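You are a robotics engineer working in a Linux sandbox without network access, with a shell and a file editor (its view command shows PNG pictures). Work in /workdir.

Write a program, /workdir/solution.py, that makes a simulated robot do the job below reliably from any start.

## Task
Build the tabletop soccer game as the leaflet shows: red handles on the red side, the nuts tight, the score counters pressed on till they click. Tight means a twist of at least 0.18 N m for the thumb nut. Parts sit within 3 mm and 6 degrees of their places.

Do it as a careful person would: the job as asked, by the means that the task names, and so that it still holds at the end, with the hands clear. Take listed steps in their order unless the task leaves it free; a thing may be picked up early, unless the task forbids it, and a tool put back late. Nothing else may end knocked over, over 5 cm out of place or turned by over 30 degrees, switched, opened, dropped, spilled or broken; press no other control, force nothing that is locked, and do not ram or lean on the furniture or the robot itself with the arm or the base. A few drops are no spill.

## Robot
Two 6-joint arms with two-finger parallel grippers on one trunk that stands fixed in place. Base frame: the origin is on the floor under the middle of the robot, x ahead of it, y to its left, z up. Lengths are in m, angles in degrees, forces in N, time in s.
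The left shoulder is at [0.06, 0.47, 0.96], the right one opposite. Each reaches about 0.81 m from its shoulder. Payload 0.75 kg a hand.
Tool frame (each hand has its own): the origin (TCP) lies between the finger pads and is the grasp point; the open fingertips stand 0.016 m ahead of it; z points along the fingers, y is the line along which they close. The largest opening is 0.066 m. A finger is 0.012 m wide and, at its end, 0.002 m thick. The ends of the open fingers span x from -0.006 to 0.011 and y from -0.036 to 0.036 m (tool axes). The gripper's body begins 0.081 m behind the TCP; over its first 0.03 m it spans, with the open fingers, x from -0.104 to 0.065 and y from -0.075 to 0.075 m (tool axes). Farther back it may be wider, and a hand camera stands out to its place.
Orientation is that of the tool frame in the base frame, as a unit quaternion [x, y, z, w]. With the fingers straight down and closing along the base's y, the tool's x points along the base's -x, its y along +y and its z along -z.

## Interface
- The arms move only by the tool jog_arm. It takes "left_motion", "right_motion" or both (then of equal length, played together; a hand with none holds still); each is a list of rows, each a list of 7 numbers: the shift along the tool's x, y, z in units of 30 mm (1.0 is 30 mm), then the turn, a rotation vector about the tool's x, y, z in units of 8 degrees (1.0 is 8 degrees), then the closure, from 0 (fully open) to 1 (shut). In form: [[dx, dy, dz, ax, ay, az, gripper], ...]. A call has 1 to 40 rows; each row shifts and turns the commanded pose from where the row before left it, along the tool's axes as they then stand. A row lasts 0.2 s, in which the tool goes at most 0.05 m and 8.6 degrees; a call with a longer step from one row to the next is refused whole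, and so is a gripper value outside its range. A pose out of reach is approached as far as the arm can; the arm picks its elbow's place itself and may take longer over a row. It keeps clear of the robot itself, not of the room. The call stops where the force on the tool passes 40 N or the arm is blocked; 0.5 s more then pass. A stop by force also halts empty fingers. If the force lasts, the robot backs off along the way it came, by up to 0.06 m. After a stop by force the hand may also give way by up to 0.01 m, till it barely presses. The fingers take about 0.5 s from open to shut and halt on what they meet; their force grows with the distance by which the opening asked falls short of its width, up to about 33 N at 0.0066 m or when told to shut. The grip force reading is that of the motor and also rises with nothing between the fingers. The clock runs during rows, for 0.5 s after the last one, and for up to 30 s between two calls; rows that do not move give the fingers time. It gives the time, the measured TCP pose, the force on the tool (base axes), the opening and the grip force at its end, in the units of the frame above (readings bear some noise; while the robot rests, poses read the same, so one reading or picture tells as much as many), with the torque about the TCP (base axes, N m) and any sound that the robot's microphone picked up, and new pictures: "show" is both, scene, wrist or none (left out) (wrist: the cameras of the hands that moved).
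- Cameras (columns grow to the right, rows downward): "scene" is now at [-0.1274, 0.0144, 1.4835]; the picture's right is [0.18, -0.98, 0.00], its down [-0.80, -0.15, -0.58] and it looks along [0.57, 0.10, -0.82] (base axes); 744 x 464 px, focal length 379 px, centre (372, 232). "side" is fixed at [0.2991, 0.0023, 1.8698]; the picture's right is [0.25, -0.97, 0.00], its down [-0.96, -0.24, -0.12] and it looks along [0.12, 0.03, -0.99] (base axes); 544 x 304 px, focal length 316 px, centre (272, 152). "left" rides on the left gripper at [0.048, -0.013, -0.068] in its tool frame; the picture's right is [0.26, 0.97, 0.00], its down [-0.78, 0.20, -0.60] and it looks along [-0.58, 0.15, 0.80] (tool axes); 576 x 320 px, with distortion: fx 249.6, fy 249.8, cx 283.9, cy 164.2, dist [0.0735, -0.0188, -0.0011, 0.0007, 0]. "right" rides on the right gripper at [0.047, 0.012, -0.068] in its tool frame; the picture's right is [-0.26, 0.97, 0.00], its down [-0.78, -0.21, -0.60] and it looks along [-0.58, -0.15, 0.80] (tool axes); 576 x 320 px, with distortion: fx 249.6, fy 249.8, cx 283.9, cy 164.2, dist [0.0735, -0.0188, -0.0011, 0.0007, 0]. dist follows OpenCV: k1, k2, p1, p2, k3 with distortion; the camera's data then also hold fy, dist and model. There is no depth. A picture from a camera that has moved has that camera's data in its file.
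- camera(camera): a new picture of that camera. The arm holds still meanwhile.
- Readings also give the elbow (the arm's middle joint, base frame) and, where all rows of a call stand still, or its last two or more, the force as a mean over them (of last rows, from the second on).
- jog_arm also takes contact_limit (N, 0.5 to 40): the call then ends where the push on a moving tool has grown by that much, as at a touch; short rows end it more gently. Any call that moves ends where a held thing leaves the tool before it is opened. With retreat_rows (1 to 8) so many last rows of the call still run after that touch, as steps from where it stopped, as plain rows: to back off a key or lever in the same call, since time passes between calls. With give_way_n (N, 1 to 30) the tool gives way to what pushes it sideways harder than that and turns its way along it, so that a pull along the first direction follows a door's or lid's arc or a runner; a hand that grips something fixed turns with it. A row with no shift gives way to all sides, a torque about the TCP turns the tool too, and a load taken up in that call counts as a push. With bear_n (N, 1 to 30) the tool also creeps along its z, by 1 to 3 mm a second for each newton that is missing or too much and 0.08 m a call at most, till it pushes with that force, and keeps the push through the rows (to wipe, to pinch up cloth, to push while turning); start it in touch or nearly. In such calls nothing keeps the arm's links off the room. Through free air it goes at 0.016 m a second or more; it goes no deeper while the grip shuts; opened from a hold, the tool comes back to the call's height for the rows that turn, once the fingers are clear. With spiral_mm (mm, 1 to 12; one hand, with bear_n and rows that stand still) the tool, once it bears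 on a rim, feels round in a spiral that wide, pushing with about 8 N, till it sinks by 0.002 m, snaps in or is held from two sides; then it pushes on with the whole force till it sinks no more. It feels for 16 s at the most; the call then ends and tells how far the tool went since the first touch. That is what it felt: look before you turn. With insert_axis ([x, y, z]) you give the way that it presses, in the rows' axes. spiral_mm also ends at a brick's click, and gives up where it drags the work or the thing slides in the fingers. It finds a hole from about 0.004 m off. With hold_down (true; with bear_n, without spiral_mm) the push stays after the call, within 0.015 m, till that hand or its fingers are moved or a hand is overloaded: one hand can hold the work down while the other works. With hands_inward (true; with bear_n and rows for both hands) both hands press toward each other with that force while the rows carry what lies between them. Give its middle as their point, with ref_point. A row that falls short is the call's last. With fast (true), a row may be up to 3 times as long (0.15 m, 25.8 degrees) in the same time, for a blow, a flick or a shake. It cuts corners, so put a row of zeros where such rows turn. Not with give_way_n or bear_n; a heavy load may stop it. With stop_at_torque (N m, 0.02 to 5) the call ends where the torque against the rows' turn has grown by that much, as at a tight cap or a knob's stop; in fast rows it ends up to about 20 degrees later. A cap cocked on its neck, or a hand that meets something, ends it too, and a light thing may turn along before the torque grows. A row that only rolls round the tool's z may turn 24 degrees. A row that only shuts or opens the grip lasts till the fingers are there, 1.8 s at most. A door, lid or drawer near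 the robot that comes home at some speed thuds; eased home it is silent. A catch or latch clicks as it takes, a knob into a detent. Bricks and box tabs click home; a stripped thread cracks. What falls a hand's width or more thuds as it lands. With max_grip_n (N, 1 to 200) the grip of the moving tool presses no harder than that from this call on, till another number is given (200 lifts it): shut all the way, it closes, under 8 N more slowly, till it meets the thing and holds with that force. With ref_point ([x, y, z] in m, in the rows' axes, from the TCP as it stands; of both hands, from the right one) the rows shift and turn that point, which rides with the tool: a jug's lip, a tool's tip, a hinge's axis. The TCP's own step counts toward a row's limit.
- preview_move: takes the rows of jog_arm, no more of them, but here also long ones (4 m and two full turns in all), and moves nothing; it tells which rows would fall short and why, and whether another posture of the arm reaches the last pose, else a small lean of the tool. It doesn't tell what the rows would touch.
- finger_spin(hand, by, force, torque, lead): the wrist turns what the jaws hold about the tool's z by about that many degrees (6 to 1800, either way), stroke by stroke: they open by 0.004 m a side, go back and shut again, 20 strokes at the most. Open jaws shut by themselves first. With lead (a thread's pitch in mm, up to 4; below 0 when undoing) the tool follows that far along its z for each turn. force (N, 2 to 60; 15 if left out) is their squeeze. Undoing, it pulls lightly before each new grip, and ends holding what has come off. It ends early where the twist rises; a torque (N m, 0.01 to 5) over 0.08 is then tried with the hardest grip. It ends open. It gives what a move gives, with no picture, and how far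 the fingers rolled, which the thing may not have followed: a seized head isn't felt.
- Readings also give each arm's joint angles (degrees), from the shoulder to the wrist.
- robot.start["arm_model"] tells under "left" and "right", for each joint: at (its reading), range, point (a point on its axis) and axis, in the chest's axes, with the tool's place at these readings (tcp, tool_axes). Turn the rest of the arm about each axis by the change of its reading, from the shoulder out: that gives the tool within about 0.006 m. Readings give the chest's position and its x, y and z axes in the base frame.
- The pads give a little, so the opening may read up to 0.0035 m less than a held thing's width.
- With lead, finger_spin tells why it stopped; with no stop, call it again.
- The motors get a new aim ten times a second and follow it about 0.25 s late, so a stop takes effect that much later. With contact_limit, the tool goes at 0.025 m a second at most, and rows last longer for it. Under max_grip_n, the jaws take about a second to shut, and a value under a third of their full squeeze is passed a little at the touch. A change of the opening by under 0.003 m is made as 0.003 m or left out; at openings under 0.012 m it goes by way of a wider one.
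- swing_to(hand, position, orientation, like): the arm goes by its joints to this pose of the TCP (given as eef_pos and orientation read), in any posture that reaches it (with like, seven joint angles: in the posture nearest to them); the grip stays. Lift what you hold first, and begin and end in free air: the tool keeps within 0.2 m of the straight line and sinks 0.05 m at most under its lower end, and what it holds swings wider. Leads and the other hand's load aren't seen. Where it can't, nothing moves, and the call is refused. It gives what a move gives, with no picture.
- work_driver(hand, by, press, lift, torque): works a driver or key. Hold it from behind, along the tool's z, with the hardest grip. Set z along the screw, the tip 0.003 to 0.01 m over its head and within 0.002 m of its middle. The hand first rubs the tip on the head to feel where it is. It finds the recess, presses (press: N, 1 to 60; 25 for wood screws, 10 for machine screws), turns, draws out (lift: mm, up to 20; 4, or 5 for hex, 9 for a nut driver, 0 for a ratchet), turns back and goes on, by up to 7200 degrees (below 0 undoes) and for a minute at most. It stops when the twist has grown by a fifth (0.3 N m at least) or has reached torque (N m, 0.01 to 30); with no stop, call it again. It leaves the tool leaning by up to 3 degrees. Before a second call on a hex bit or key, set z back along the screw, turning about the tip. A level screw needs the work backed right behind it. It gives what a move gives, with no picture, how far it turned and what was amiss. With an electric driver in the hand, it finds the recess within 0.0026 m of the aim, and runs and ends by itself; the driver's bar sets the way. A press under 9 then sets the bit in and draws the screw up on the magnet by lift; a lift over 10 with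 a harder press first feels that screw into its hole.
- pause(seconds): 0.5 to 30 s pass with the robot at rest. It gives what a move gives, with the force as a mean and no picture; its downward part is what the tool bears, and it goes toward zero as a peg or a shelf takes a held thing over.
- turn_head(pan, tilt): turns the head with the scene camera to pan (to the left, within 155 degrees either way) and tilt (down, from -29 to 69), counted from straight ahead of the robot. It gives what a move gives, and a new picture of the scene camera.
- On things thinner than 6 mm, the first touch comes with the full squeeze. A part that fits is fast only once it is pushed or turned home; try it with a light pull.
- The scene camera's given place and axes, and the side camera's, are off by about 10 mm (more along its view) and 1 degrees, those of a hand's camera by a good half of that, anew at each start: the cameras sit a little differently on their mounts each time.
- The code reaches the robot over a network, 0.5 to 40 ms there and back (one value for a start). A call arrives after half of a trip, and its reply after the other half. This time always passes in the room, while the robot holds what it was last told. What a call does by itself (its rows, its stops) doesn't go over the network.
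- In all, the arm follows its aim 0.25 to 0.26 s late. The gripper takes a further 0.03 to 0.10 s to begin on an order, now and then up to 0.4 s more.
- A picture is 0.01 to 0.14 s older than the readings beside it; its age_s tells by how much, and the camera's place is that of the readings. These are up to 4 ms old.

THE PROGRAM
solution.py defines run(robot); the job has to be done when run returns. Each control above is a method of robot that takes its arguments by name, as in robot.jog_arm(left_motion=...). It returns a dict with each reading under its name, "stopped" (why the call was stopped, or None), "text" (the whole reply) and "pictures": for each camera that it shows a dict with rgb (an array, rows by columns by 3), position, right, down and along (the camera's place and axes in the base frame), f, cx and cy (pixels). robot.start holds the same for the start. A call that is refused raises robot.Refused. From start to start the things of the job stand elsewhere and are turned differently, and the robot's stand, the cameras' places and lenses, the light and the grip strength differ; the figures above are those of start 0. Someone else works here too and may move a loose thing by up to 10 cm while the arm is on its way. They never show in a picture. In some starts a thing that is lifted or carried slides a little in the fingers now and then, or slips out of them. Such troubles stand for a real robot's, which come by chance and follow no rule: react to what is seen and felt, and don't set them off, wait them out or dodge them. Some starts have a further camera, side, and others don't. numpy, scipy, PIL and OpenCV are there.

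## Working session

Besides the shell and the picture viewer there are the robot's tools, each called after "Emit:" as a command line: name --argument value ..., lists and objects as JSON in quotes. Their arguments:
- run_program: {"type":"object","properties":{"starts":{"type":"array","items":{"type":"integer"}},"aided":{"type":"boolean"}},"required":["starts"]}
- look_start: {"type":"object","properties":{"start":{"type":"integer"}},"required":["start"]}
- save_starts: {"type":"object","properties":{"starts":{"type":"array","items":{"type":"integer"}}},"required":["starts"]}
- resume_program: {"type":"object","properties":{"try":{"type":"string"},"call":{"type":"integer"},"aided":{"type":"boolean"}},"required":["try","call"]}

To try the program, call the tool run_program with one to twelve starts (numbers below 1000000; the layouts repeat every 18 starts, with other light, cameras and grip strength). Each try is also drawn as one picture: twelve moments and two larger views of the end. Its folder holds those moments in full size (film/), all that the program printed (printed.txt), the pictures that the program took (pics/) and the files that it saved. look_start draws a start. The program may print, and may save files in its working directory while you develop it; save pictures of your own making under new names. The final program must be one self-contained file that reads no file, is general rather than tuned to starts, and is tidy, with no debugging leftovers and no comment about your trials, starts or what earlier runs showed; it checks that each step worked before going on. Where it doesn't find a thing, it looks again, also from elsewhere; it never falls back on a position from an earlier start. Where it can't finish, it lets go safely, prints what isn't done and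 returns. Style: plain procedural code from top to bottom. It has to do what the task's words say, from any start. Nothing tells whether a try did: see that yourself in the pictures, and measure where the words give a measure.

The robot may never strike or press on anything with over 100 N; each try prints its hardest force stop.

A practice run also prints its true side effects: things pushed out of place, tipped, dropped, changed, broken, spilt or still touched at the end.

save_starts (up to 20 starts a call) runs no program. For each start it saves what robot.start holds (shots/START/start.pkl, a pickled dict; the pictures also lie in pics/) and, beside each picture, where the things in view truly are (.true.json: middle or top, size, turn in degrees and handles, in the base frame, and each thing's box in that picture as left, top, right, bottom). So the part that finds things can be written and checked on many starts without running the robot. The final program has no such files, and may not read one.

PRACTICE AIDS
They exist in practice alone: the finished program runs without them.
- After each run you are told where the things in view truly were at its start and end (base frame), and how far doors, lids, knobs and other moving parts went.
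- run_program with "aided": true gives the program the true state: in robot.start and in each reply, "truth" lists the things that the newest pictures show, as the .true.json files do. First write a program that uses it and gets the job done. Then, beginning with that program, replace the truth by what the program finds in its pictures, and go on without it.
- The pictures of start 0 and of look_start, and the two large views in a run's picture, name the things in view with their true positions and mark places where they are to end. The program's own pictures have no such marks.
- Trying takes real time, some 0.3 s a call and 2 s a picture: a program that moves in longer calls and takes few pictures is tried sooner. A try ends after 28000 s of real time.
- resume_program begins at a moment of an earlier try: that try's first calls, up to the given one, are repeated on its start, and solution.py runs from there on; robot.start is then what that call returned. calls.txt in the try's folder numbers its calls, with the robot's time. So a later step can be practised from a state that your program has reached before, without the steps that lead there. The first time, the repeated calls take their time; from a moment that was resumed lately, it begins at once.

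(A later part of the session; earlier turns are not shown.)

View /workdir/runs/048_start152/film.png

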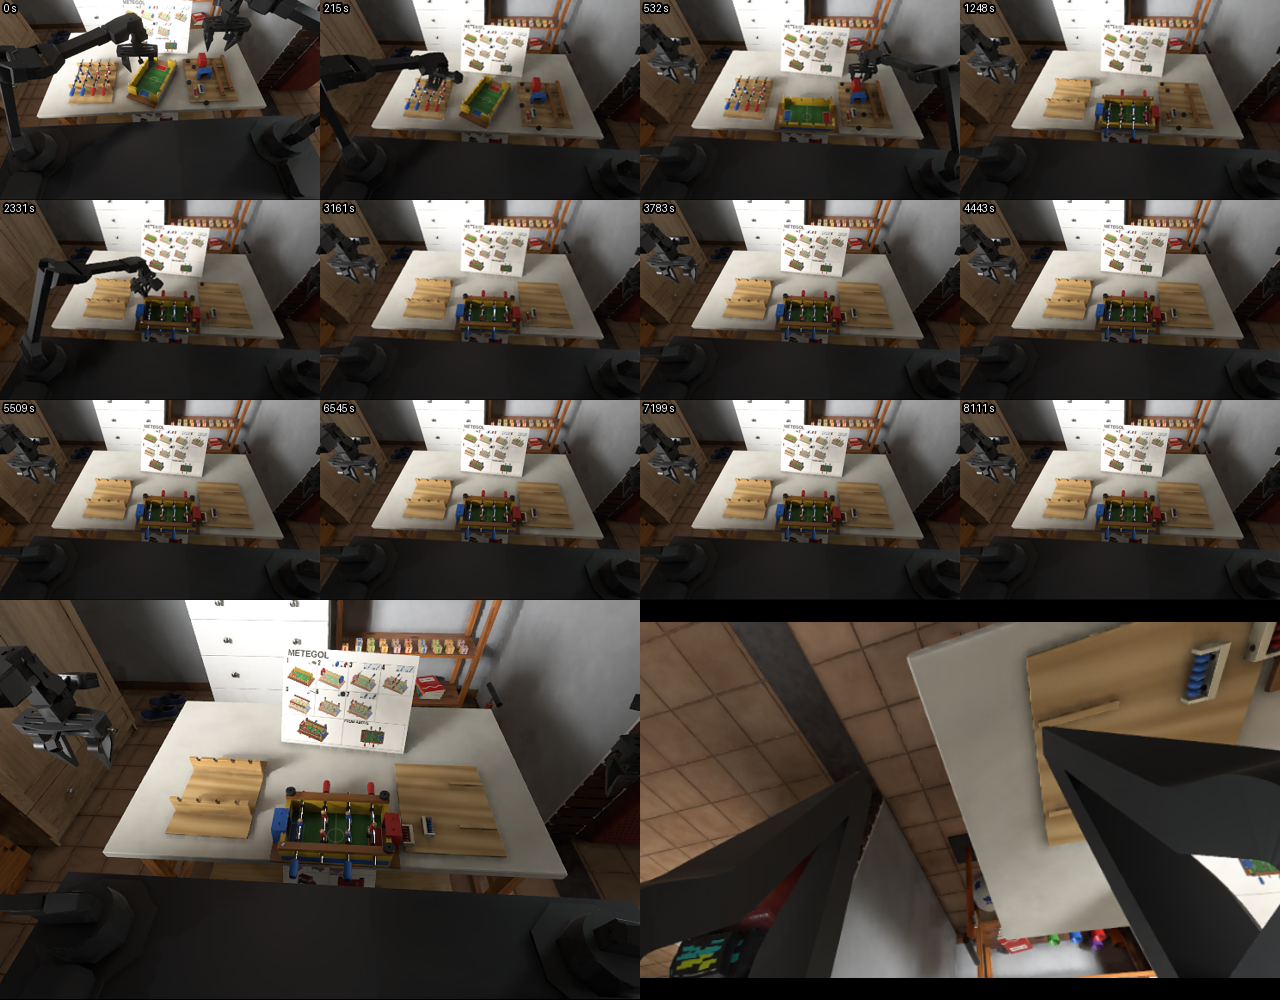

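View /workdir/runs/048_start161/film.png

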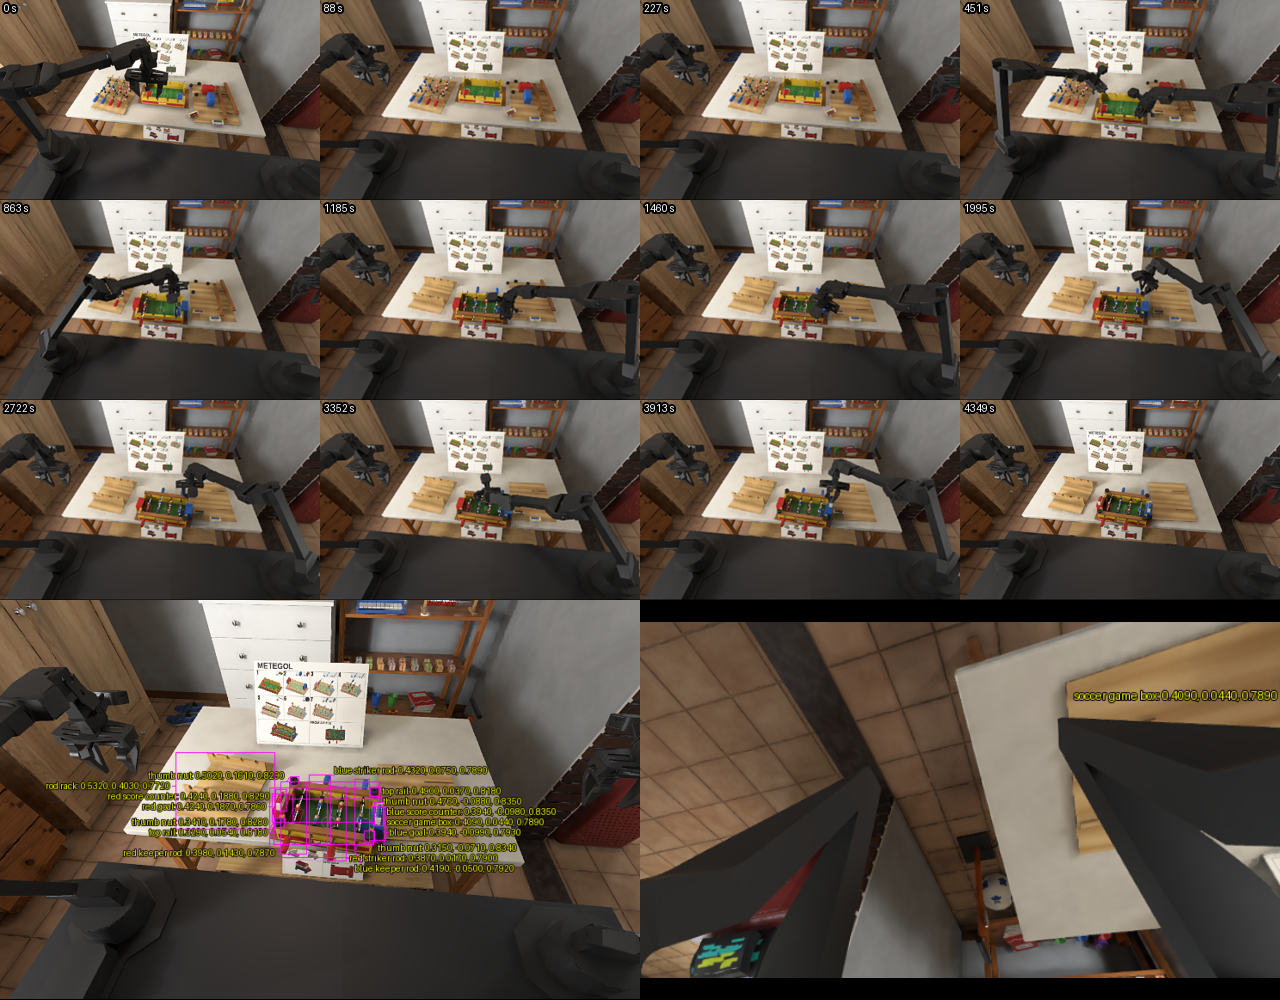

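```bash
cd /workdir && cmp solution.py old/final_048.py && echo same && wc -l solution.py && ls runs/048_start152 | head -20 && cat runs/048_start152/printed.txt && grep -n "" runs/048_start152/calls.txt | awk 'NR>1750 && NR<2000' | cut -c1-150 | head -260
```

```text
same
2325 solution.py
calls.txt
film
film.png
pics
printed.txt
solution.py
nut 2: it isn't where it was
nut 2: it isn't where it was
nut 2: it isn't where it was
nut 2: it isn't where it was
nut 2: it isn't to be seen
nut 2: the fingers don't get down beside it
nut 2: it isn't to be seen
nut 2: it isn't to be seen
nut 2: it isn't where it was
nut 2: it isn't to be seen
nut 2: it isn't to be seen
nut 2: it isn't to be seen
nut 2: it isn't to be seen
nut 2: it isn't where it was
nut 2: it isn't where it was
nut 2: it isn't where it was
nut 2: it isn't where it was
nut 2: it isn't to be seen
nut 2: it isn't to be seen
nut 2: it isn't to be seen
nut 2: it isn't to be seen
nut 2: it isn't where it was
nut 2: it isn't to be seen
Not fitted: nut 2, red counter, blue counter
1751:1751 2612.2 s jog_arm
1752:1752 2613.0 s jog_arm
1753:1753 2613.7 s jog_arm
1754:1754 2614.4 s jog_arm
1755:1755 2615.1 s jog_arm
1756:1756 2615.8 s jog_arm
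1757:1757 2616.6 s jog_arm
1758:1758 2617.3 s jog_arm
1759:1759 2618.0 s jog_arm
1760:1760 2618.8 s jog_arm
1761:1761 2619.5 s jog_arm
1762:1762 2620.4 s jog_arm
1763:1763 2621.1 s jog_arm
1764:1764 2621.8 s jog_arm
1765:1765 2622.7 s jog_arm
1766:1766 2623.4 s jog_arm
1767:1767 2624.9 s jog_arm
1768:1768 2629.8 s jog_arm
1769:1769 2630.5 s jog_arm
1770:1770 2631.5 s swing_to
1771:1771 2633.0 s jog_arm
1772:1772 2634.6 s jog_arm
1773:1773 2635.3 s jog_arm
1774:1774 2636.0 s jog_arm
1775:1775 2636.7 s jog_arm
1776:1776 2637.4 s jog_arm
1777:1777 2638.1 s jog_arm
1778:1778 2638.8 s jog_arm
1779:1779 2639.6 s jog_arm
1780:1780 2640.3 s jog_arm
1781:1781 2641.0 s jog_arm
1782:1782 2641.7 s jog_arm
1783:1783 2642.5 s jog_arm
1784:1784 2643.2 s jog_arm
1785:1785 2643.9 s jog_arm
1786:1786 2644.7 s jog_arm
1787:1787 2645.6 s jog_arm
1788:1788 2646.3 s jog_arm
1789:1789 2647.0 s jog_arm
1790:1790 2647.7 s jog_arm
1791:1791 2648.4 s jog_arm
1792:1792 2649.2 s jog_arm
1793:1793 2650.7 s jog_arm
1794:1794 2654.9 s jog_arm
1795:1795 2655.6 s jog_arm
1796:1796 2656.6 s swing_to
1797:1797 2658.4 s jog_arm
1798:1798 2659.9 s jog_arm
1799:1799 2661.4 s jog_arm
1800:1800 2662.9 s jog_arm
1801:1801 2663.6 s jog_arm
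1802:1802 2664.3 s jog_arm
1803:1803 2665.1 s jog_arm
1804:1804 2665.8 s jog_arm
1805:1805 2666.5 s jog_arm
1806:1806 2667.2 s jog_arm
1807:1807 2667.9 s jog_arm
1808:1808 2669.4 s jog_arm
1809:1809 2670.5 s jog_arm
1810:1810 2671.2 s jog_arm
1811:1811 2672.3 s swing_to
1812:1812 2673.8 s jog_arm
1813:1813 2675.3 s jog_arm
1814:1814 2676.8 s jog_arm
1815:1815 2677.5 s jog_arm
1816:1816 2678.3 s jog_arm
1817:1817 2679.0 s jog_arm
1818:1818 2679.7 s jog_arm
1819:1819 2681.0 s jog_arm
1820:1820 2683.3 s jog_arm
1821:1821 2684.1 s swing_to
1822:1822 2686.7 s jog_arm
1823:1823 2688.2 s jog_arm
1824:1824 2688.9 s jog_arm
1825:1825 2690.6 s swing_to
1826:1826 2694.5 s jog_arm
1827:1827 2695.8 s jog_arm
1828:1828 2696.5 s jog_arm
1829:1829 2698.2 s swing_to
1830:1830 2703.5 s jog_arm
1831:1831 2704.2 s swing_to
1832:1832 2709.6 s jog_arm
1833:1833 2711.1 s jog_arm
1834:1834 2711.8 s jog_arm
1835:1835 2714.1 s jog_arm
1836:1836 2714.8 s swing_to
1837:1837 2719.0 s jog_arm
1838:1838 2719.7 s jog_arm
1839:1839 2722.2 s jog_arm
1840:1840 2722.9 s swing_to
1841:1841 2724.7 s jog_arm
1842:1842 2726.3 s jog_arm
1843:1843 2727.9 s jog_arm
1844:1844 2729.4 s jog_arm
1845:1845 2730.1 s jog_arm
1846:1846 2730.8 s jog_arm
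1847:1847 2731.5 s jog_arm
1848:1848 2733.0 s jog_arm
1849:1849 2735.4 s jog_arm
1850:1850 2736.1 s swing_to
1851:1851 2741.5 s jog_arm
1852:1852 2742.2 s jog_arm
1853:1853 2746.9 s jog_arm
1854:1854 2747.6 s jog_arm
1855:1855 2750.4 s swing_to
1856:1856 2752.2 s jog_arm
1857:1857 2753.7 s jog_arm
1858:1858 2755.2 s jog_arm
1859:1859 2756.7 s jog_arm
1860:1860 2757.4 s jog_arm
1861:1861 2758.1 s jog_arm
1862:1862 2759.0 s jog_arm
1863:1863 2759.8 s jog_arm
1864:1864 2760.5 s jog_arm
1865:1865 2761.2 s jog_arm
1866:1866 2763.8 s jog_arm
1867:1867 2765.4 s jog_arm
1868:1868 2766.1 s swing_to
1869:1869 2767.6 s jog_arm
1870:1870 2769.2 s jog_arm
1871:1871 2770.7 s jog_arm
1872:1872 2772.2 s jog_arm
1873:1873 2773.0 s jog_arm
1874:1874 2773.7 s jog_arm
1875:1875 2774.4 s jog_arm
1876:1876 2775.1 s jog_arm
1877:1877 2778.1 s jog_arm
1878:1878 2779.6 s jog_arm
1879:1879 2780.3 s swing_to
1880:1880 2781.8 s jog_arm
1881:1881 2783.3 s jog_arm
1882:1882 2784.8 s jog_arm
1883:1883 2786.4 s jog_arm
1884:1884 2787.1 s jog_arm
1885:1885 2787.8 s jog_arm
1886:1886 2788.5 s jog_arm
1887:1887 2789.2 s jog_arm
1888:1888 2792.6 s jog_arm
1889:1889 2794.1 s jog_arm
1890:1890 2794.9 s swing_to
1891:1891 2796.5 s jog_arm
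1892:1892 2798.0 s jog_arm
1893:1893 2799.6 s jog_arm
1894:1894 2801.3 s jog_arm
1895:1895 2802.0 s jog_arm
1896:1896 2802.8 s jog_arm
1897:1897 2803.5 s jog_arm
1898:1898 2806.5 s jog_arm
1899:1899 2807.3 s jog_arm
1900:1900 2808.0 s jog_arm
1901:1901 2808.7 s jog_arm
1902:1902 2809.6 s jog_arm
1903:1903 2810.5 s jog_arm
1904:1904 2811.7 s jog_arm
1905:1905 2812.8 s jog_arm
1906:1906 2813.6 s jog_arm
1907:1907 2815.1 s jog_arm
1908:1908 2817.4 s jog_arm
1909:1909 2818.3 s swing_to
1910:1910 2825.5 s jog_arm
1911:1911 2826.2 s swing_to
1912:1912 2830.4 s jog_arm
1913:1913 2831.7 s jog_arm
1914:1914 2832.4 s jog_arm
1915:1915 2836.0 s swing_to
1916:1916 2838.1 s jog_arm
1917:1917 2839.4 s jog_arm
1918:1918 2840.2 s jog_arm
1919:1919 2844.2 s swing_to
1920:1920 2848.3 s jog_arm
1921:1921 2848.3 s camera
1922:1922 2850.7 s swing_to
1923:1923 2855.0 s jog_arm
1924:1924 2856.5 s jog_arm
1925:1925 2857.2 s jog_arm
1926:1926 2861.6 s swing_to
1927:1927 2864.7 s jog_arm
1928:1928 2866.1 s jog_arm
1929:1929 2866.8 s jog_arm
1930:1930 2872.6 s swing_to
1931:1931 2877.2 s jog_arm
1932:1932 2877.9 s swing_to
1933:1933 2881.7 s jog_arm
1934:1934 2883.0 s jog_arm
1935:1935 2883.7 s jog_arm
1936:1936 2886.8 s swing_to
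1937:1937 2889.7 s jog_arm
1938:1938 2891.0 s jog_arm
1939:1939 2891.7 s jog_arm
1940:1940 2895.1 s swing_to
1941:1941 2898.2 s jog_arm
1942:1942 2899.5 s jog_arm
1943:1943 2900.2 s jog_arm
1944:1944 2903.2 s swing_to
1945:1945 2906.6 s jog_arm
1946:1946 2907.9 s jog_arm
1947:1947 2908.6 s jog_arm
1948:1948 2912.1 s swing_to
1949:1949 2919.9 s jog_arm
1950:1950 2921.2 s jog_arm
1951:1951 2921.9 s jog_arm
1952:1952 2924.4 s swing_to
1953:1953 2932.1 s jog_arm
1954:1954 2932.9 s swing_to
1955:1955 2937.4 s jog_arm
1956:1956 2938.8 s jog_arm
1957:1957 2939.5 s jog_arm
1958:1958 2944.9 s swing_to
1959:1959 2949.4 s jog_arm
1960:1960 2950.1 s swing_to
1961:1961 2957.3 s jog_arm
1962:1962 2958.6 s jog_arm
1963:1963 2959.3 s jog_arm
1964:1964 2962.1 s swing_to
1965:1965 2969.4 s jog_arm
1966:1966 2970.1 s swing_to
1967:1967 2974.9 s jog_arm
1968:1968 2976.2 s jog_arm
1969:1969 2976.9 s jog_arm
1970:1970 2980.4 s swing_to
1971:1971 2985.2 s jog_arm
1972:1972 2985.9 s swing_to
1973:1973 2994.3 s jog_arm
1974:1974 2995.6 s jog_arm
1975:1975 2996.3 s jog_arm
1976:1976 2999.5 s swing_to
1977:1977 3007.9 s jog_arm
1978:1978 3008.6 s swing_to
1979:1979 3017.2 s jog_arm
1980:1980 3018.9 s jog_arm
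1981:1981 3020.2 s jog_arm
1982:1982 3020.9 s jog_arm
1983:1983 3023.1 s swing_to
1984:1984 3027.5 s jog_arm
1985:1985 3028.8 s jog_arm
1986:1986 3029.5 s jog_arm
1987:1987 3033.1 s swing_to
1988:1988 3040.7 s jog_arm
1989:1989 3041.4 s swing_to
1990:1990 3045.7 s jog_arm
1991:1991 3047.0 s jog_arm
1992:1992 3047.8 s jog_arm
1993:1993 3050.2 s swing_to
1994:1994 3058.7 s jog_arm
1995:1995 3061.9 s jog_arm
1996:1996 3063.2 s jog_arm
1997:1997 3064.0 s jog_arm
1998:1998 3067.3 s swing_to
1999:1999 3075.9 s jog_arm
```

```bash
cd /workdir && ls runs/048_start152/pics | grep png | awk -F_ '$1>1600 && $1<2010' | tr '\n' ' '; cat vv.py; cat src/k_job.py
```

```text
1602_left.png 1612_left.png 1628_left.png 1633_left.png 1664_left.png 1677_left.png 1710_left.png 1741_left.png 1771_left.png 1803_left.png 1836_left.png 1862_left.png 1877_left.png 1891_left.png 1895_left.png 1901_right.png 1905_right.png 1920_right.png 1922_right.png 1933_right.png 1944_right.png 1955_right.png 1965_right.png 1982_left.png 1986_left.png 1989_scene.png 1993_right.png 1997_right.png 2003_left.png 2007_left.png from dev import *
list_things()
fs=[f for a in sys.argv[2:] for f in sorted(glob.glob('runs/%s*/view_%s*.pkl'%(sys.argv[1],a if not a.isdigit() else '%03d'%int(a))))]
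ims=[]
for f in fs:
    v,items,st=load(f)
    its=[(THINGS[n]['model'],T) for n,T in items]
    im=draw(v,its,2,gamma=.75,blockers=its+[(THINGS[n]['model'],t['T']) for n,t in st.items() if t['fitted'] and t['T'] is not None and n not in dict(items)]); im=fitto(im,int(os.environ.get('W',640)),1000)
    cv2.putText(im,os.path.basename(f)[5:-4],(5,18),0,.6,(0,255,0),2); ims.append(im)
grid(ims,'v/v.png',min(len(ims),int(os.environ.get('C',2))))


# ---------------------------------------------------------------- the job

STEPS = [("red goal", "blue goal"), ("red keeper rod", "blue keeper rod"), ("red striker rod", "blue striker rod"),
         ("rail 1", "rail 2"), ("nut 1", "nut 2", "nut 3", "nut 4"), ("red counter", "blue counter")]
SEATED = dict(goal=(2.4, 2.4), rod=(2.4, 6), rail=(3.5, 8), nut=(3, 3), counter=(6, 6))  # mm across and above, as seen


def persist(title, step, *arguments, times=14):
    """Repeats a step until it says that it is done, freeing the hands after each mishap. False if it never does."""
    STATE["letdowns"], mishap = [], False
    for _ in range(times):
        try:
            for hand in HANDS if mishap else ():
                free_hand(hand)
            mishap = False
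            if step(*arguments):
                return True
        except (RuntimeError, ValueError) as trouble:
            print("%s: %s" % (title, trouble))
            STATE["letdowns"] += [arm.pop("bound for") for arm in ARMS.values() if "bound for" in arm]
            mishap = True
    return False


def get_bearings():
    """Finds the table and the box, calibrates the hands on it, and sees roughly where everything else is."""
    for hand in HANDS:
        park(hand)
    call("turn_head", pan=5, tilt=50)
    view = scene_view()
    find_table(view)
    survey(view, [THINGS["box"]])
    if THINGS["box"]["T"] is None or not calibrate():
        return False
    view = scene_view()
    correct_head_camera(view)
    find_table(view)
    survey(view, list(THINGS.values())[1:])
    return True


def take_stock():
    """Takes a close look at every part, so that the box is not dragged into one."""
    parts = [THINGS[name] for names in STEPS for name in names]
    for part in parts:
        if part["T"] is not None and not part["checked"]:
            look_for(part)
    for part in parts:
        if not part["checked"]:
            locate(part)
    return True


def orient_board():
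    """The board looks much the same both ways round, but its ridges are on the side where the rails lie."""
    board, rails = THINGS["board"], [middle_of(part) for part in loose() if part["kind"] == "rail"]
    if board["T"] is not None and rails and apply(inverse(board["T"]), np.mean(rails, 0))[0] < 0:
        place(board, board["T"] @ turn("z", 180))


def place_box():
    """Brings the box within reach, and notes how far it may creep off before that is done again."""
    persist("box", bring_box)
    STATE["tolerable"] = 0 if THINGS["box"]["T"] is None else unhandiness(THINGS["box"]["T"]) + 0.7
    checkpoint("box")  # DEV


def move(part):
    """Picks the part up and fits it, or sets it down where it can be taken the right way."""
    hop = plan_hop(part)
    print("plan", part["name"], hop["hand"], round(hop["cost"], 1), round(hop["taking"], 1), tiltof(hop["before"] @ hop["grasp"]), tiltof(hop["after"] @ hop["grasp"]), "w%d" % (hop["width"] / MM), show(hop["after"]), hop["last"])  # DEV
    if hop["taking"] > 8 and part["kind"] != "rod":
        way, tool, cost = best_shove(part)
        print("  shove", way, cost)  # DEV
        if cost < min(hop["taking"] - 4, 30):
            return shove(part, way, tool)
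    pick_up(part, hop)
    part["idles"] = False
    if hop["last"]:
        FITTERS[part["kind"]](hop["hand"], inverse(THINGS["box"]["T"]) @ hop["after"])
    else:
        set_down(hop["hand"], hop["after"])
    part["started"] = hop["last"]


def adjust_rod(rod):
    """The rod lies in its slots, but off the middle or with its players raised."""
    hop = plan_hop(rod, with_rests=False)
    print("plan adjust", rod["name"], hop["hand"], round(hop["cost"], 1), tiltof(hop["before"] @ hop["grasp"]), tiltof(hop["after"] @ hop["grasp"]), show(hop["after"]))  # DEV
    take_hold(rod, hop)
    centre_rod(hop["hand"], inverse(THINGS["box"]["T"]) @ hop["after"])


def advance(part):
    """Looks at the part and takes it one stage further. True once it is seen in its place, and is fast if it has to be."""
    box, kind = THINGS["box"], part["kind"]
    if not locate(part):
        raise RuntimeError("it isn't to be seen")
    if not box["checked"] and not locate(box):
        raise RuntimeError("the box isn't to be seen")
    seat, across, above = seating(part)
    print("seating %s: across %.1f above %.1f" % (part["name"], across, above))  # DEV
    if across < SEATED[kind][0] and -6 < above < SEATED[kind][1] and (part["fast"] or kind not in ("nut", "counter")):
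        part.update(fitted=True, seat=seat, T=box["T"] @ seat)
        return True
    part["fast"] = False
    place(box, levelled(box["T"]))
    try:
        if kind != "rail" and unhandiness(box["T"]) > STATE["tolerable"]:
            place_box()
        elif kind == "nut" and across < 9 and -6 < above < (4.5 if part.get("idles") else 12):
            screw_down(part, seat)
        elif kind == "rod" and (across < 22 and above < 8 or THINGS["rail 1"]["fitted"]):
            adjust_rod(part)
        elif kind == "rail" and across < 9 and 15 < above < 26 and abs(part["T"][2, 0]) > 0.04 and part.pop("started", False):
            drop_rail_end(part, seat)
        elif kind == "counter" and across < 4 and above < 5 and part.pop("started", False):
            press_on(part)
        else:
            move(part)
    finally:
        box["checked"] = False
    return False


def assemble():
    """Fits the parts in the leaflet's order; within a step, the one that is easiest to take comes first.
    The rods are free to slide, so they are looked at once more in the end."""
    for names in STEPS + [(name,) for name in STEPS[1] + STEPS[2]]:
        for name in names:
            if THINGS[name]["fitted"]:
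                THINGS[name].update(fitted=False, checked=False)
        while parts := [THINGS[name] for name in names if not THINGS[name]["fitted"]]:
            choice = len(parts) > 1 and THINGS["box"]["T"] is not None
            part = min(parts, key=lambda part: plan_hop(part)["cost"] if choice and part["T"] is not None else np.inf)
            if not persist(part["name"], advance, part, times=24):
                return
            checkpoint(part["name"].replace(" ", "_"))  # DEV


def clear_hands():
    for hand in HANDS:
        free_hand(hand)
        park(hand)
    return True


def run(robot):
    robot = Spy(robot)  # DEV
    wake(robot)
    list_things()
    if persist("bearings", get_bearings, times=4):
        checkpoint("cal")  # DEV
        persist("parts", take_stock, times=3)
        orient_board()
        checkpoint("stock")  # DEV
        place_box()
        assemble()
    persist("hands", clear_hands, times=4)
    undone = [name for names in STEPS for name in names if not THINGS[name]["fitted"]]
    print("Not fitted: " + ", ".join(undone) if undone else "The game is built.")
```

```bash
cd /workdir && cat src/i_handling.py
```

```text
# ---------------------------------------------------------------- picking up and setting down

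PADS = np.array([2.5, 0, 12]) * MM
SHOVE = 0.03
SNUG = 0.055  # a part this wide leaves the open fingers little play


def headroom(tool, width, least, upright=False):
    """The tool's pose drawn back along the fingers, at least so far, till they are clear of everything.
    With `upright` they go straight up instead, since the arm strays least that way."""
    tools = pose(np.arange(least, 0.16, 2 * MM)[:, None] * (UP if upright else -tool[:3, 2])) @ tool
    return tools[np.r_[gap(obstacles()[1], tools[:-1], fingers_at(width)) > 0.008, True].argmax()]


def lower(hand, above, tool, past=0.0):
    """Feels straight down to the tool's pose, or so far past it. If the arm strays or stops short, it aims off and tries again."""
    stray = np.zeros(3)
    for _ in range(3):
        settle(hand, pose(-stray) @ above, 1)
        feel(hand, tool[2, 3] - past, give=2, step=2)
        miss = (tool_pose(hand) - tool)[:3, 3]
        print("  lower", (miss / MM).round(1))  # DEV
        if length(miss[:2]) < 2.5 * MM and miss[2] < 4.5 * MM:
            break
        stray[:2] += 0.7 * miss[:2]


def finger_room(thing, tool, width):
    """The opening at which the fingers pass the part and its neighbours best."""
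    heights = obstacles(thing)[1]
    openings = np.minimum(width + np.array([0.02, 0.016, 0.012, 0.008]), OPEN)
    return max(openings, key=lambda opened: min(round(gap(heights, tool[None], fingers_at(opened))[0], 3), 0))


def shut_on(hand, width):
    set_opening(hand, 0)
    if abs(opening(hand) - width + 0.001) > 0.003:
        raise RuntimeError("the fingers haven't closed on it")


def take_hold(thing, hop):
    """Looks once more from close above the part, and shuts the fingers on it."""
    hand, grasp, width = hop["hand"], hop["grasp"], hop["width"]
    if not np.isfinite(hop["cost"]):
        raise RuntimeError("no grasp reaches it")
    park(other_hand(hand))
    set_opening(hand, OPEN)
    travel(hand, headroom(hop["before"] @ grasp, OPEN, 0.025))
    view = wrist_view(hand)
    T, score = way_round(view, thing, *measure(view, thing, hop["before"], doubt(thing, hop["before"], 2), blockers(others(thing))))
    shifted, turned = length(nudge_between(hop["before"], T).reshape(2, 3))
    print("  hover", round(score, 2), nudge_between(hop["before"], T).round(1))  # DEV
    keep(view, "hover " + thing["name"], [(thing, T)])  # DEV
    if score < least_score(thing) - 0.1 * (turned < 8) * (1 + (shifted < 3)) or turned > 60:
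        thing["checked"] = False
        raise RuntimeError("it isn't where it was")
    thing["T"], tool = T, T @ grasp
    opened = finger_room(thing, tool, width)
    set_opening(hand, opened)
    if width > SNUG or (thing["kind"] in ("nut", "counter") and abs(tool[2, 1]) < 0.15):
        lower(hand, headroom(tool, opened, 0.012, upright=True), tool)
    else:
        settle(hand, headroom(tool, opened, 0.012), 1)
        glide(hand, tool, 4 * MM, free=False)
    print("  down", nudge_between(tool, tool_pose(hand)).round(1), STATE["reply"][hand + "_ft_force"])  # DEV
    if (tool_pose(hand) - tool)[2, 3] > 4.5 * MM:
        raise RuntimeError("the fingers don't get down beside it")
    ARMS[hand]["grip"] = inverse(tool_pose(hand)) @ T
    ARMS[hand]["grip"][1, 3] = inverse(grasp)[1, 3]
    shut_on(hand, width)
    print("  shut", opening(hand), STATE["reply"][hand + "_ft_force"])  # DEV
    ARMS[hand].update({"holds": thing, "may carry": False})
    thing["T"] = None


def lift(hand):
    glide(hand, raised(tool_pose(hand), 0.025), 6 * MM)


def pick_up(thing, hop):
    take_hold(thing, hop)
    ARMS[hop["hand"]]["may carry"] = True
    lift(hop["hand"])


def hover_for(thing, tools, width):
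    """Brings the hand that does it best over the easiest of these poses. Gives the hand and that pose."""
    maps = obstacles(thing)
    costs = {hand: awkwardness(hand, tools, width, maps) for hand in HANDS}
    hand = min(HANDS, key=lambda hand: costs[hand].min())
    if not np.isfinite(costs[hand].min()):
        raise RuntimeError("no hand reaches it")
    park(other_hand(hand))
    travel(hand, raised(tools[costs[hand].argmin()], 0.025))
    return hand, tools[costs[hand].argmin()]


def best_shove(thing):
    """The short push from the side after which the part is easiest to take:
    its direction, the pose from which the shut fingertips give it, and what that and taking the part cost."""
    maps, with_it = obstacles(thing), obstacles()
    corners, ways = apply(thing["T"], thing["corners"]), apply(turn("z", np.arange(0, 360, 30)), X)
    ends = pose(SHOVE * ways) @ thing["T"]
    taking = np.min([grasp_costs(hand, thing, raised(ends, 2 * MM), maps)[0].min(1) for hand in HANDS], 0).clip(0, 20)
    tracks = corners + SHOVE * np.linspace(0.4, 1, 4)[:, None, None, None] * ways[:, None]
    blocked = (maps[0][cells_of(tracks)] > corners[:, 2].min() + 6 * MM).mean((0, 2))
    off_table = tracks[..., 0].min((0, 2)) < STATE["front"] + 0.01
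    spots = middle_of(thing) + ways * (((corners - middle_of(thing)) @ ways.T).min(0)[:, None] - 9 * MM)
    spots[:, 2] = np.maximum(maps[0][cells_of(spots)], corners[:, 2].min()) + 5 * MM
    heading, tilt, roll = (g.ravel() for g in np.meshgrid(range(0, 360, 30), range(0, 51, 10), range(0, 360, 90)))
    tools = pose(spots)[:, None] @ pointing(heading, tilt, roll) @ shift(-2.5 * MM, 0, -16 * MM)
    effort = np.min([awkwardness(hand, tools.reshape(-1, 4, 4), 0, with_it).reshape(tools.shape[:2])
                     + strain(hand, pose(SHOVE * ways)[:, None] @ tools) for hand in HANDS], 0)
    cost = taking + 40 * blocked + 100 * off_table + effort.min(1) / 2 + (spots[:, 2] > corners[:, 2].max() - 3 * MM) * 100
    k = cost.argmin()
    return ways[k], tools[k, effort[k].argmin()], cost[k]


def shove(thing, way, tool):
    """Pushes a part that the fingers can't get round a little way along its support."""
    hand, tool = hover_for(thing, tool[None], 0)
    set_opening(hand, 0.004)
    settle(hand, raised(tool, 0.015), 1)
    glide(hand, tool, 4 * MM, free=False)
    glide(hand, pose((SHOVE + 5 * MM) * way) @ tool, 4 * MM, free=False)
    thing.update(T=pose(SHOVE * way) @ thing["T"], checked=False)
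    lift(hand)


def look_in_hand(hand, view):
    """Measures how the part sits between the fingers."""
    arm, thing = ARMS[hand], ARMS[hand]["holds"]
    expected = view["tool"] @ arm["grip"]
    spread = np.kron(np.eye(2), view["tool"][:3, :3])
    spread[:3, 3:] = np.cross(view["tool"][:3, :3].T, expected[:3, 3] - apply(view["tool"], PADS)).T * DEG / MM
    T, score = measure(view, thing, expected, spread * [2, 0.5, 2, 1, 3, 0.8], blockers(fixtures()))
    print("  in hand", round(score, 2), nudge_between(arm["grip"], inverse(view["tool"]) @ T).round(1), end="")  # DEV
    keep(view, "hand " + thing["name"], [(thing, T)])  # DEV
    if score < least_score(thing) - 0.2 or opening(hand) < 0.003:
        return False
    arm["grip"] = inverse(view["tool"]) @ T
    return True


def tool_for(hand, T):
    """The tool's pose that puts the held part at T."""
    return T @ inverse(ARMS[hand]["grip"])


def let_go(hand, T):
    """Opens the fingers a little, so that the part stays at T, and draws them up."""
    arm, thing = ARMS[hand], ARMS[hand]["holds"]
    relax(hand)
    width = opening(hand)
    opened = finger_room(thing, tool_pose(hand), width)
    arm["holds"], thing["T"] = None, T
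    if thing["kind"] in FACES:
        thing["facing"] = 0.15 * T[:3, FACES[thing["kind"]][0]]
    set_opening(hand, opened)
    glide(hand, headroom(tool_pose(hand), opened, 0.02, upright=width > SNUG), 6 * MM)


def set_down(hand, T):
    """Sets the part down at a resting place."""
    travel(hand, tool_for(hand, raised(T, 0.015)))
    look_in_hand(hand, wrist_view(hand))
    lower(hand, tool_for(hand, raised(T, 5 * MM)), tool_for(hand, T), past=4 * MM)
    print("  set down")  # DEV
    let_go(hand, T)


def put_aside(hand):
    """Sets the held part down wherever that is easiest."""
    place(THINGS["box"], levelled(THINGS["box"]["T"]))
    thing, maps = ARMS[hand]["holds"], obstacles()
    places = rest_places(thing, maps) + rest_places(thing, maps, scatter=20)
    poses = (np.array([end[1] for end in places])[:, None] @ symmetries_of(thing)).reshape(-1, 4, 4)
    cost = awkwardness(hand, tool_for(hand, poses), opening(hand), maps) + 3 * length(poses[:, :3, 3] - tool_pose(hand)[:3, 3])
    if np.isfinite(cost.min()):
        return set_down(hand, poses[cost.argmin()])
    feel(hand, TABLE, give=3, step=3)
    let_go(hand, held_pose(hand))


def free_hand(hand):
    """After a mishap: sets down what the hand still holds, or notes where it may have fallen, and draws the hand clear."""
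    arm, thing = ARMS[hand], ARMS[hand]["holds"]
    regain_aim(hand)
    if thing is not None:
        thing["checked"] = False
        set_opening(hand, 0)
        if opening(hand) > 0.003 and arm["may carry"]:
            arm["may carry"] = False
            return put_aside(hand)
        T = held_pose(hand)
        arm["holds"], thing["T"] = None, raised(T, -max(gap(heights_of(others()), T[None], thing["corners"])[0], 0))
    relax(hand)
    set_opening(hand, opening(hand) + 0.01)
    glide(hand, headroom(tool_pose(hand), OPEN, 0), 6 * MM)
```

```bash
cd /workdir && ls runs/048_start152/pics | grep png | awk -F_ '$1>1300 && $1<2010' | tr '\n' ' '; cat runs/048_start152/pics/1895_left.json; python - <<'E'
import cv2,numpy as np,glob,os
fs=[f for f in sorted(glob.glob('runs/048_start152/pics/*.png')) if 1836<=int(os.path.basename(f).split('_')[0])<=1997]
ims=[]
for f in fs:
    im=cv2.imread(f); im=cv2.resize(im,(480,267)); im=(255*(im/255.)**.75).astype(np.uint8)
    cv2.putText(im,os.path.basename(f),(5,18),0,.6,(0,255,0),2); ims.append(im)
while len(ims)%3: ims.append(0*ims[0])
cv2.imwrite('v/v.png',np.vstack([np.hstack(ims[i:i+3]) for i in range(0,len(ims),3)]))
E
```

```text
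1313_right.png 1343_right.png 1373_right.png 1396_right.png 1413_right.png 1429_right.png 1433_right.png 1438_right.png 1454_right.png 1456_right.png 1467_right.png 1479_right.png 1491_right.png 1508_left.png 1512_left.png 1530_left.png 1532_left.png 1541_left.png 1552_left.png 1562_left.png 1572_left.png 1582_left.png 1593_left.png 1602_left.png 1612_left.png 1628_left.png 1633_left.png 1664_left.png 1677_left.png 1710_left.png 1741_left.png 1771_left.png 1803_left.png 1836_left.png 1862_left.png 1877_left.png 1891_left.png 1895_left.png 1901_right.png 1905_right.png 1920_right.png 1922_right.png 1933_right.png 1944_right.png 1955_right.png 1965_right.png 1982_left.png 1986_left.png 1989_scene.png 1993_right.png 1997_right.png 2003_left.png 2007_left.png {"position": [0.2632, -0.0016, 1.0621], "right": [-0.6699, 0.6797, -0.2987], "down": [0.4867, 0.7059, 0.5147], "along": [0.5607, 0.1994, -0.8036], "f": 249.6, "cx": 283.9, "cy": 164.2, "fy": 249.8, "dist": [0.0735, -0.0188, -0.0011, 0.0007, 0], "model": "radial", "age_s": 0.045}
```

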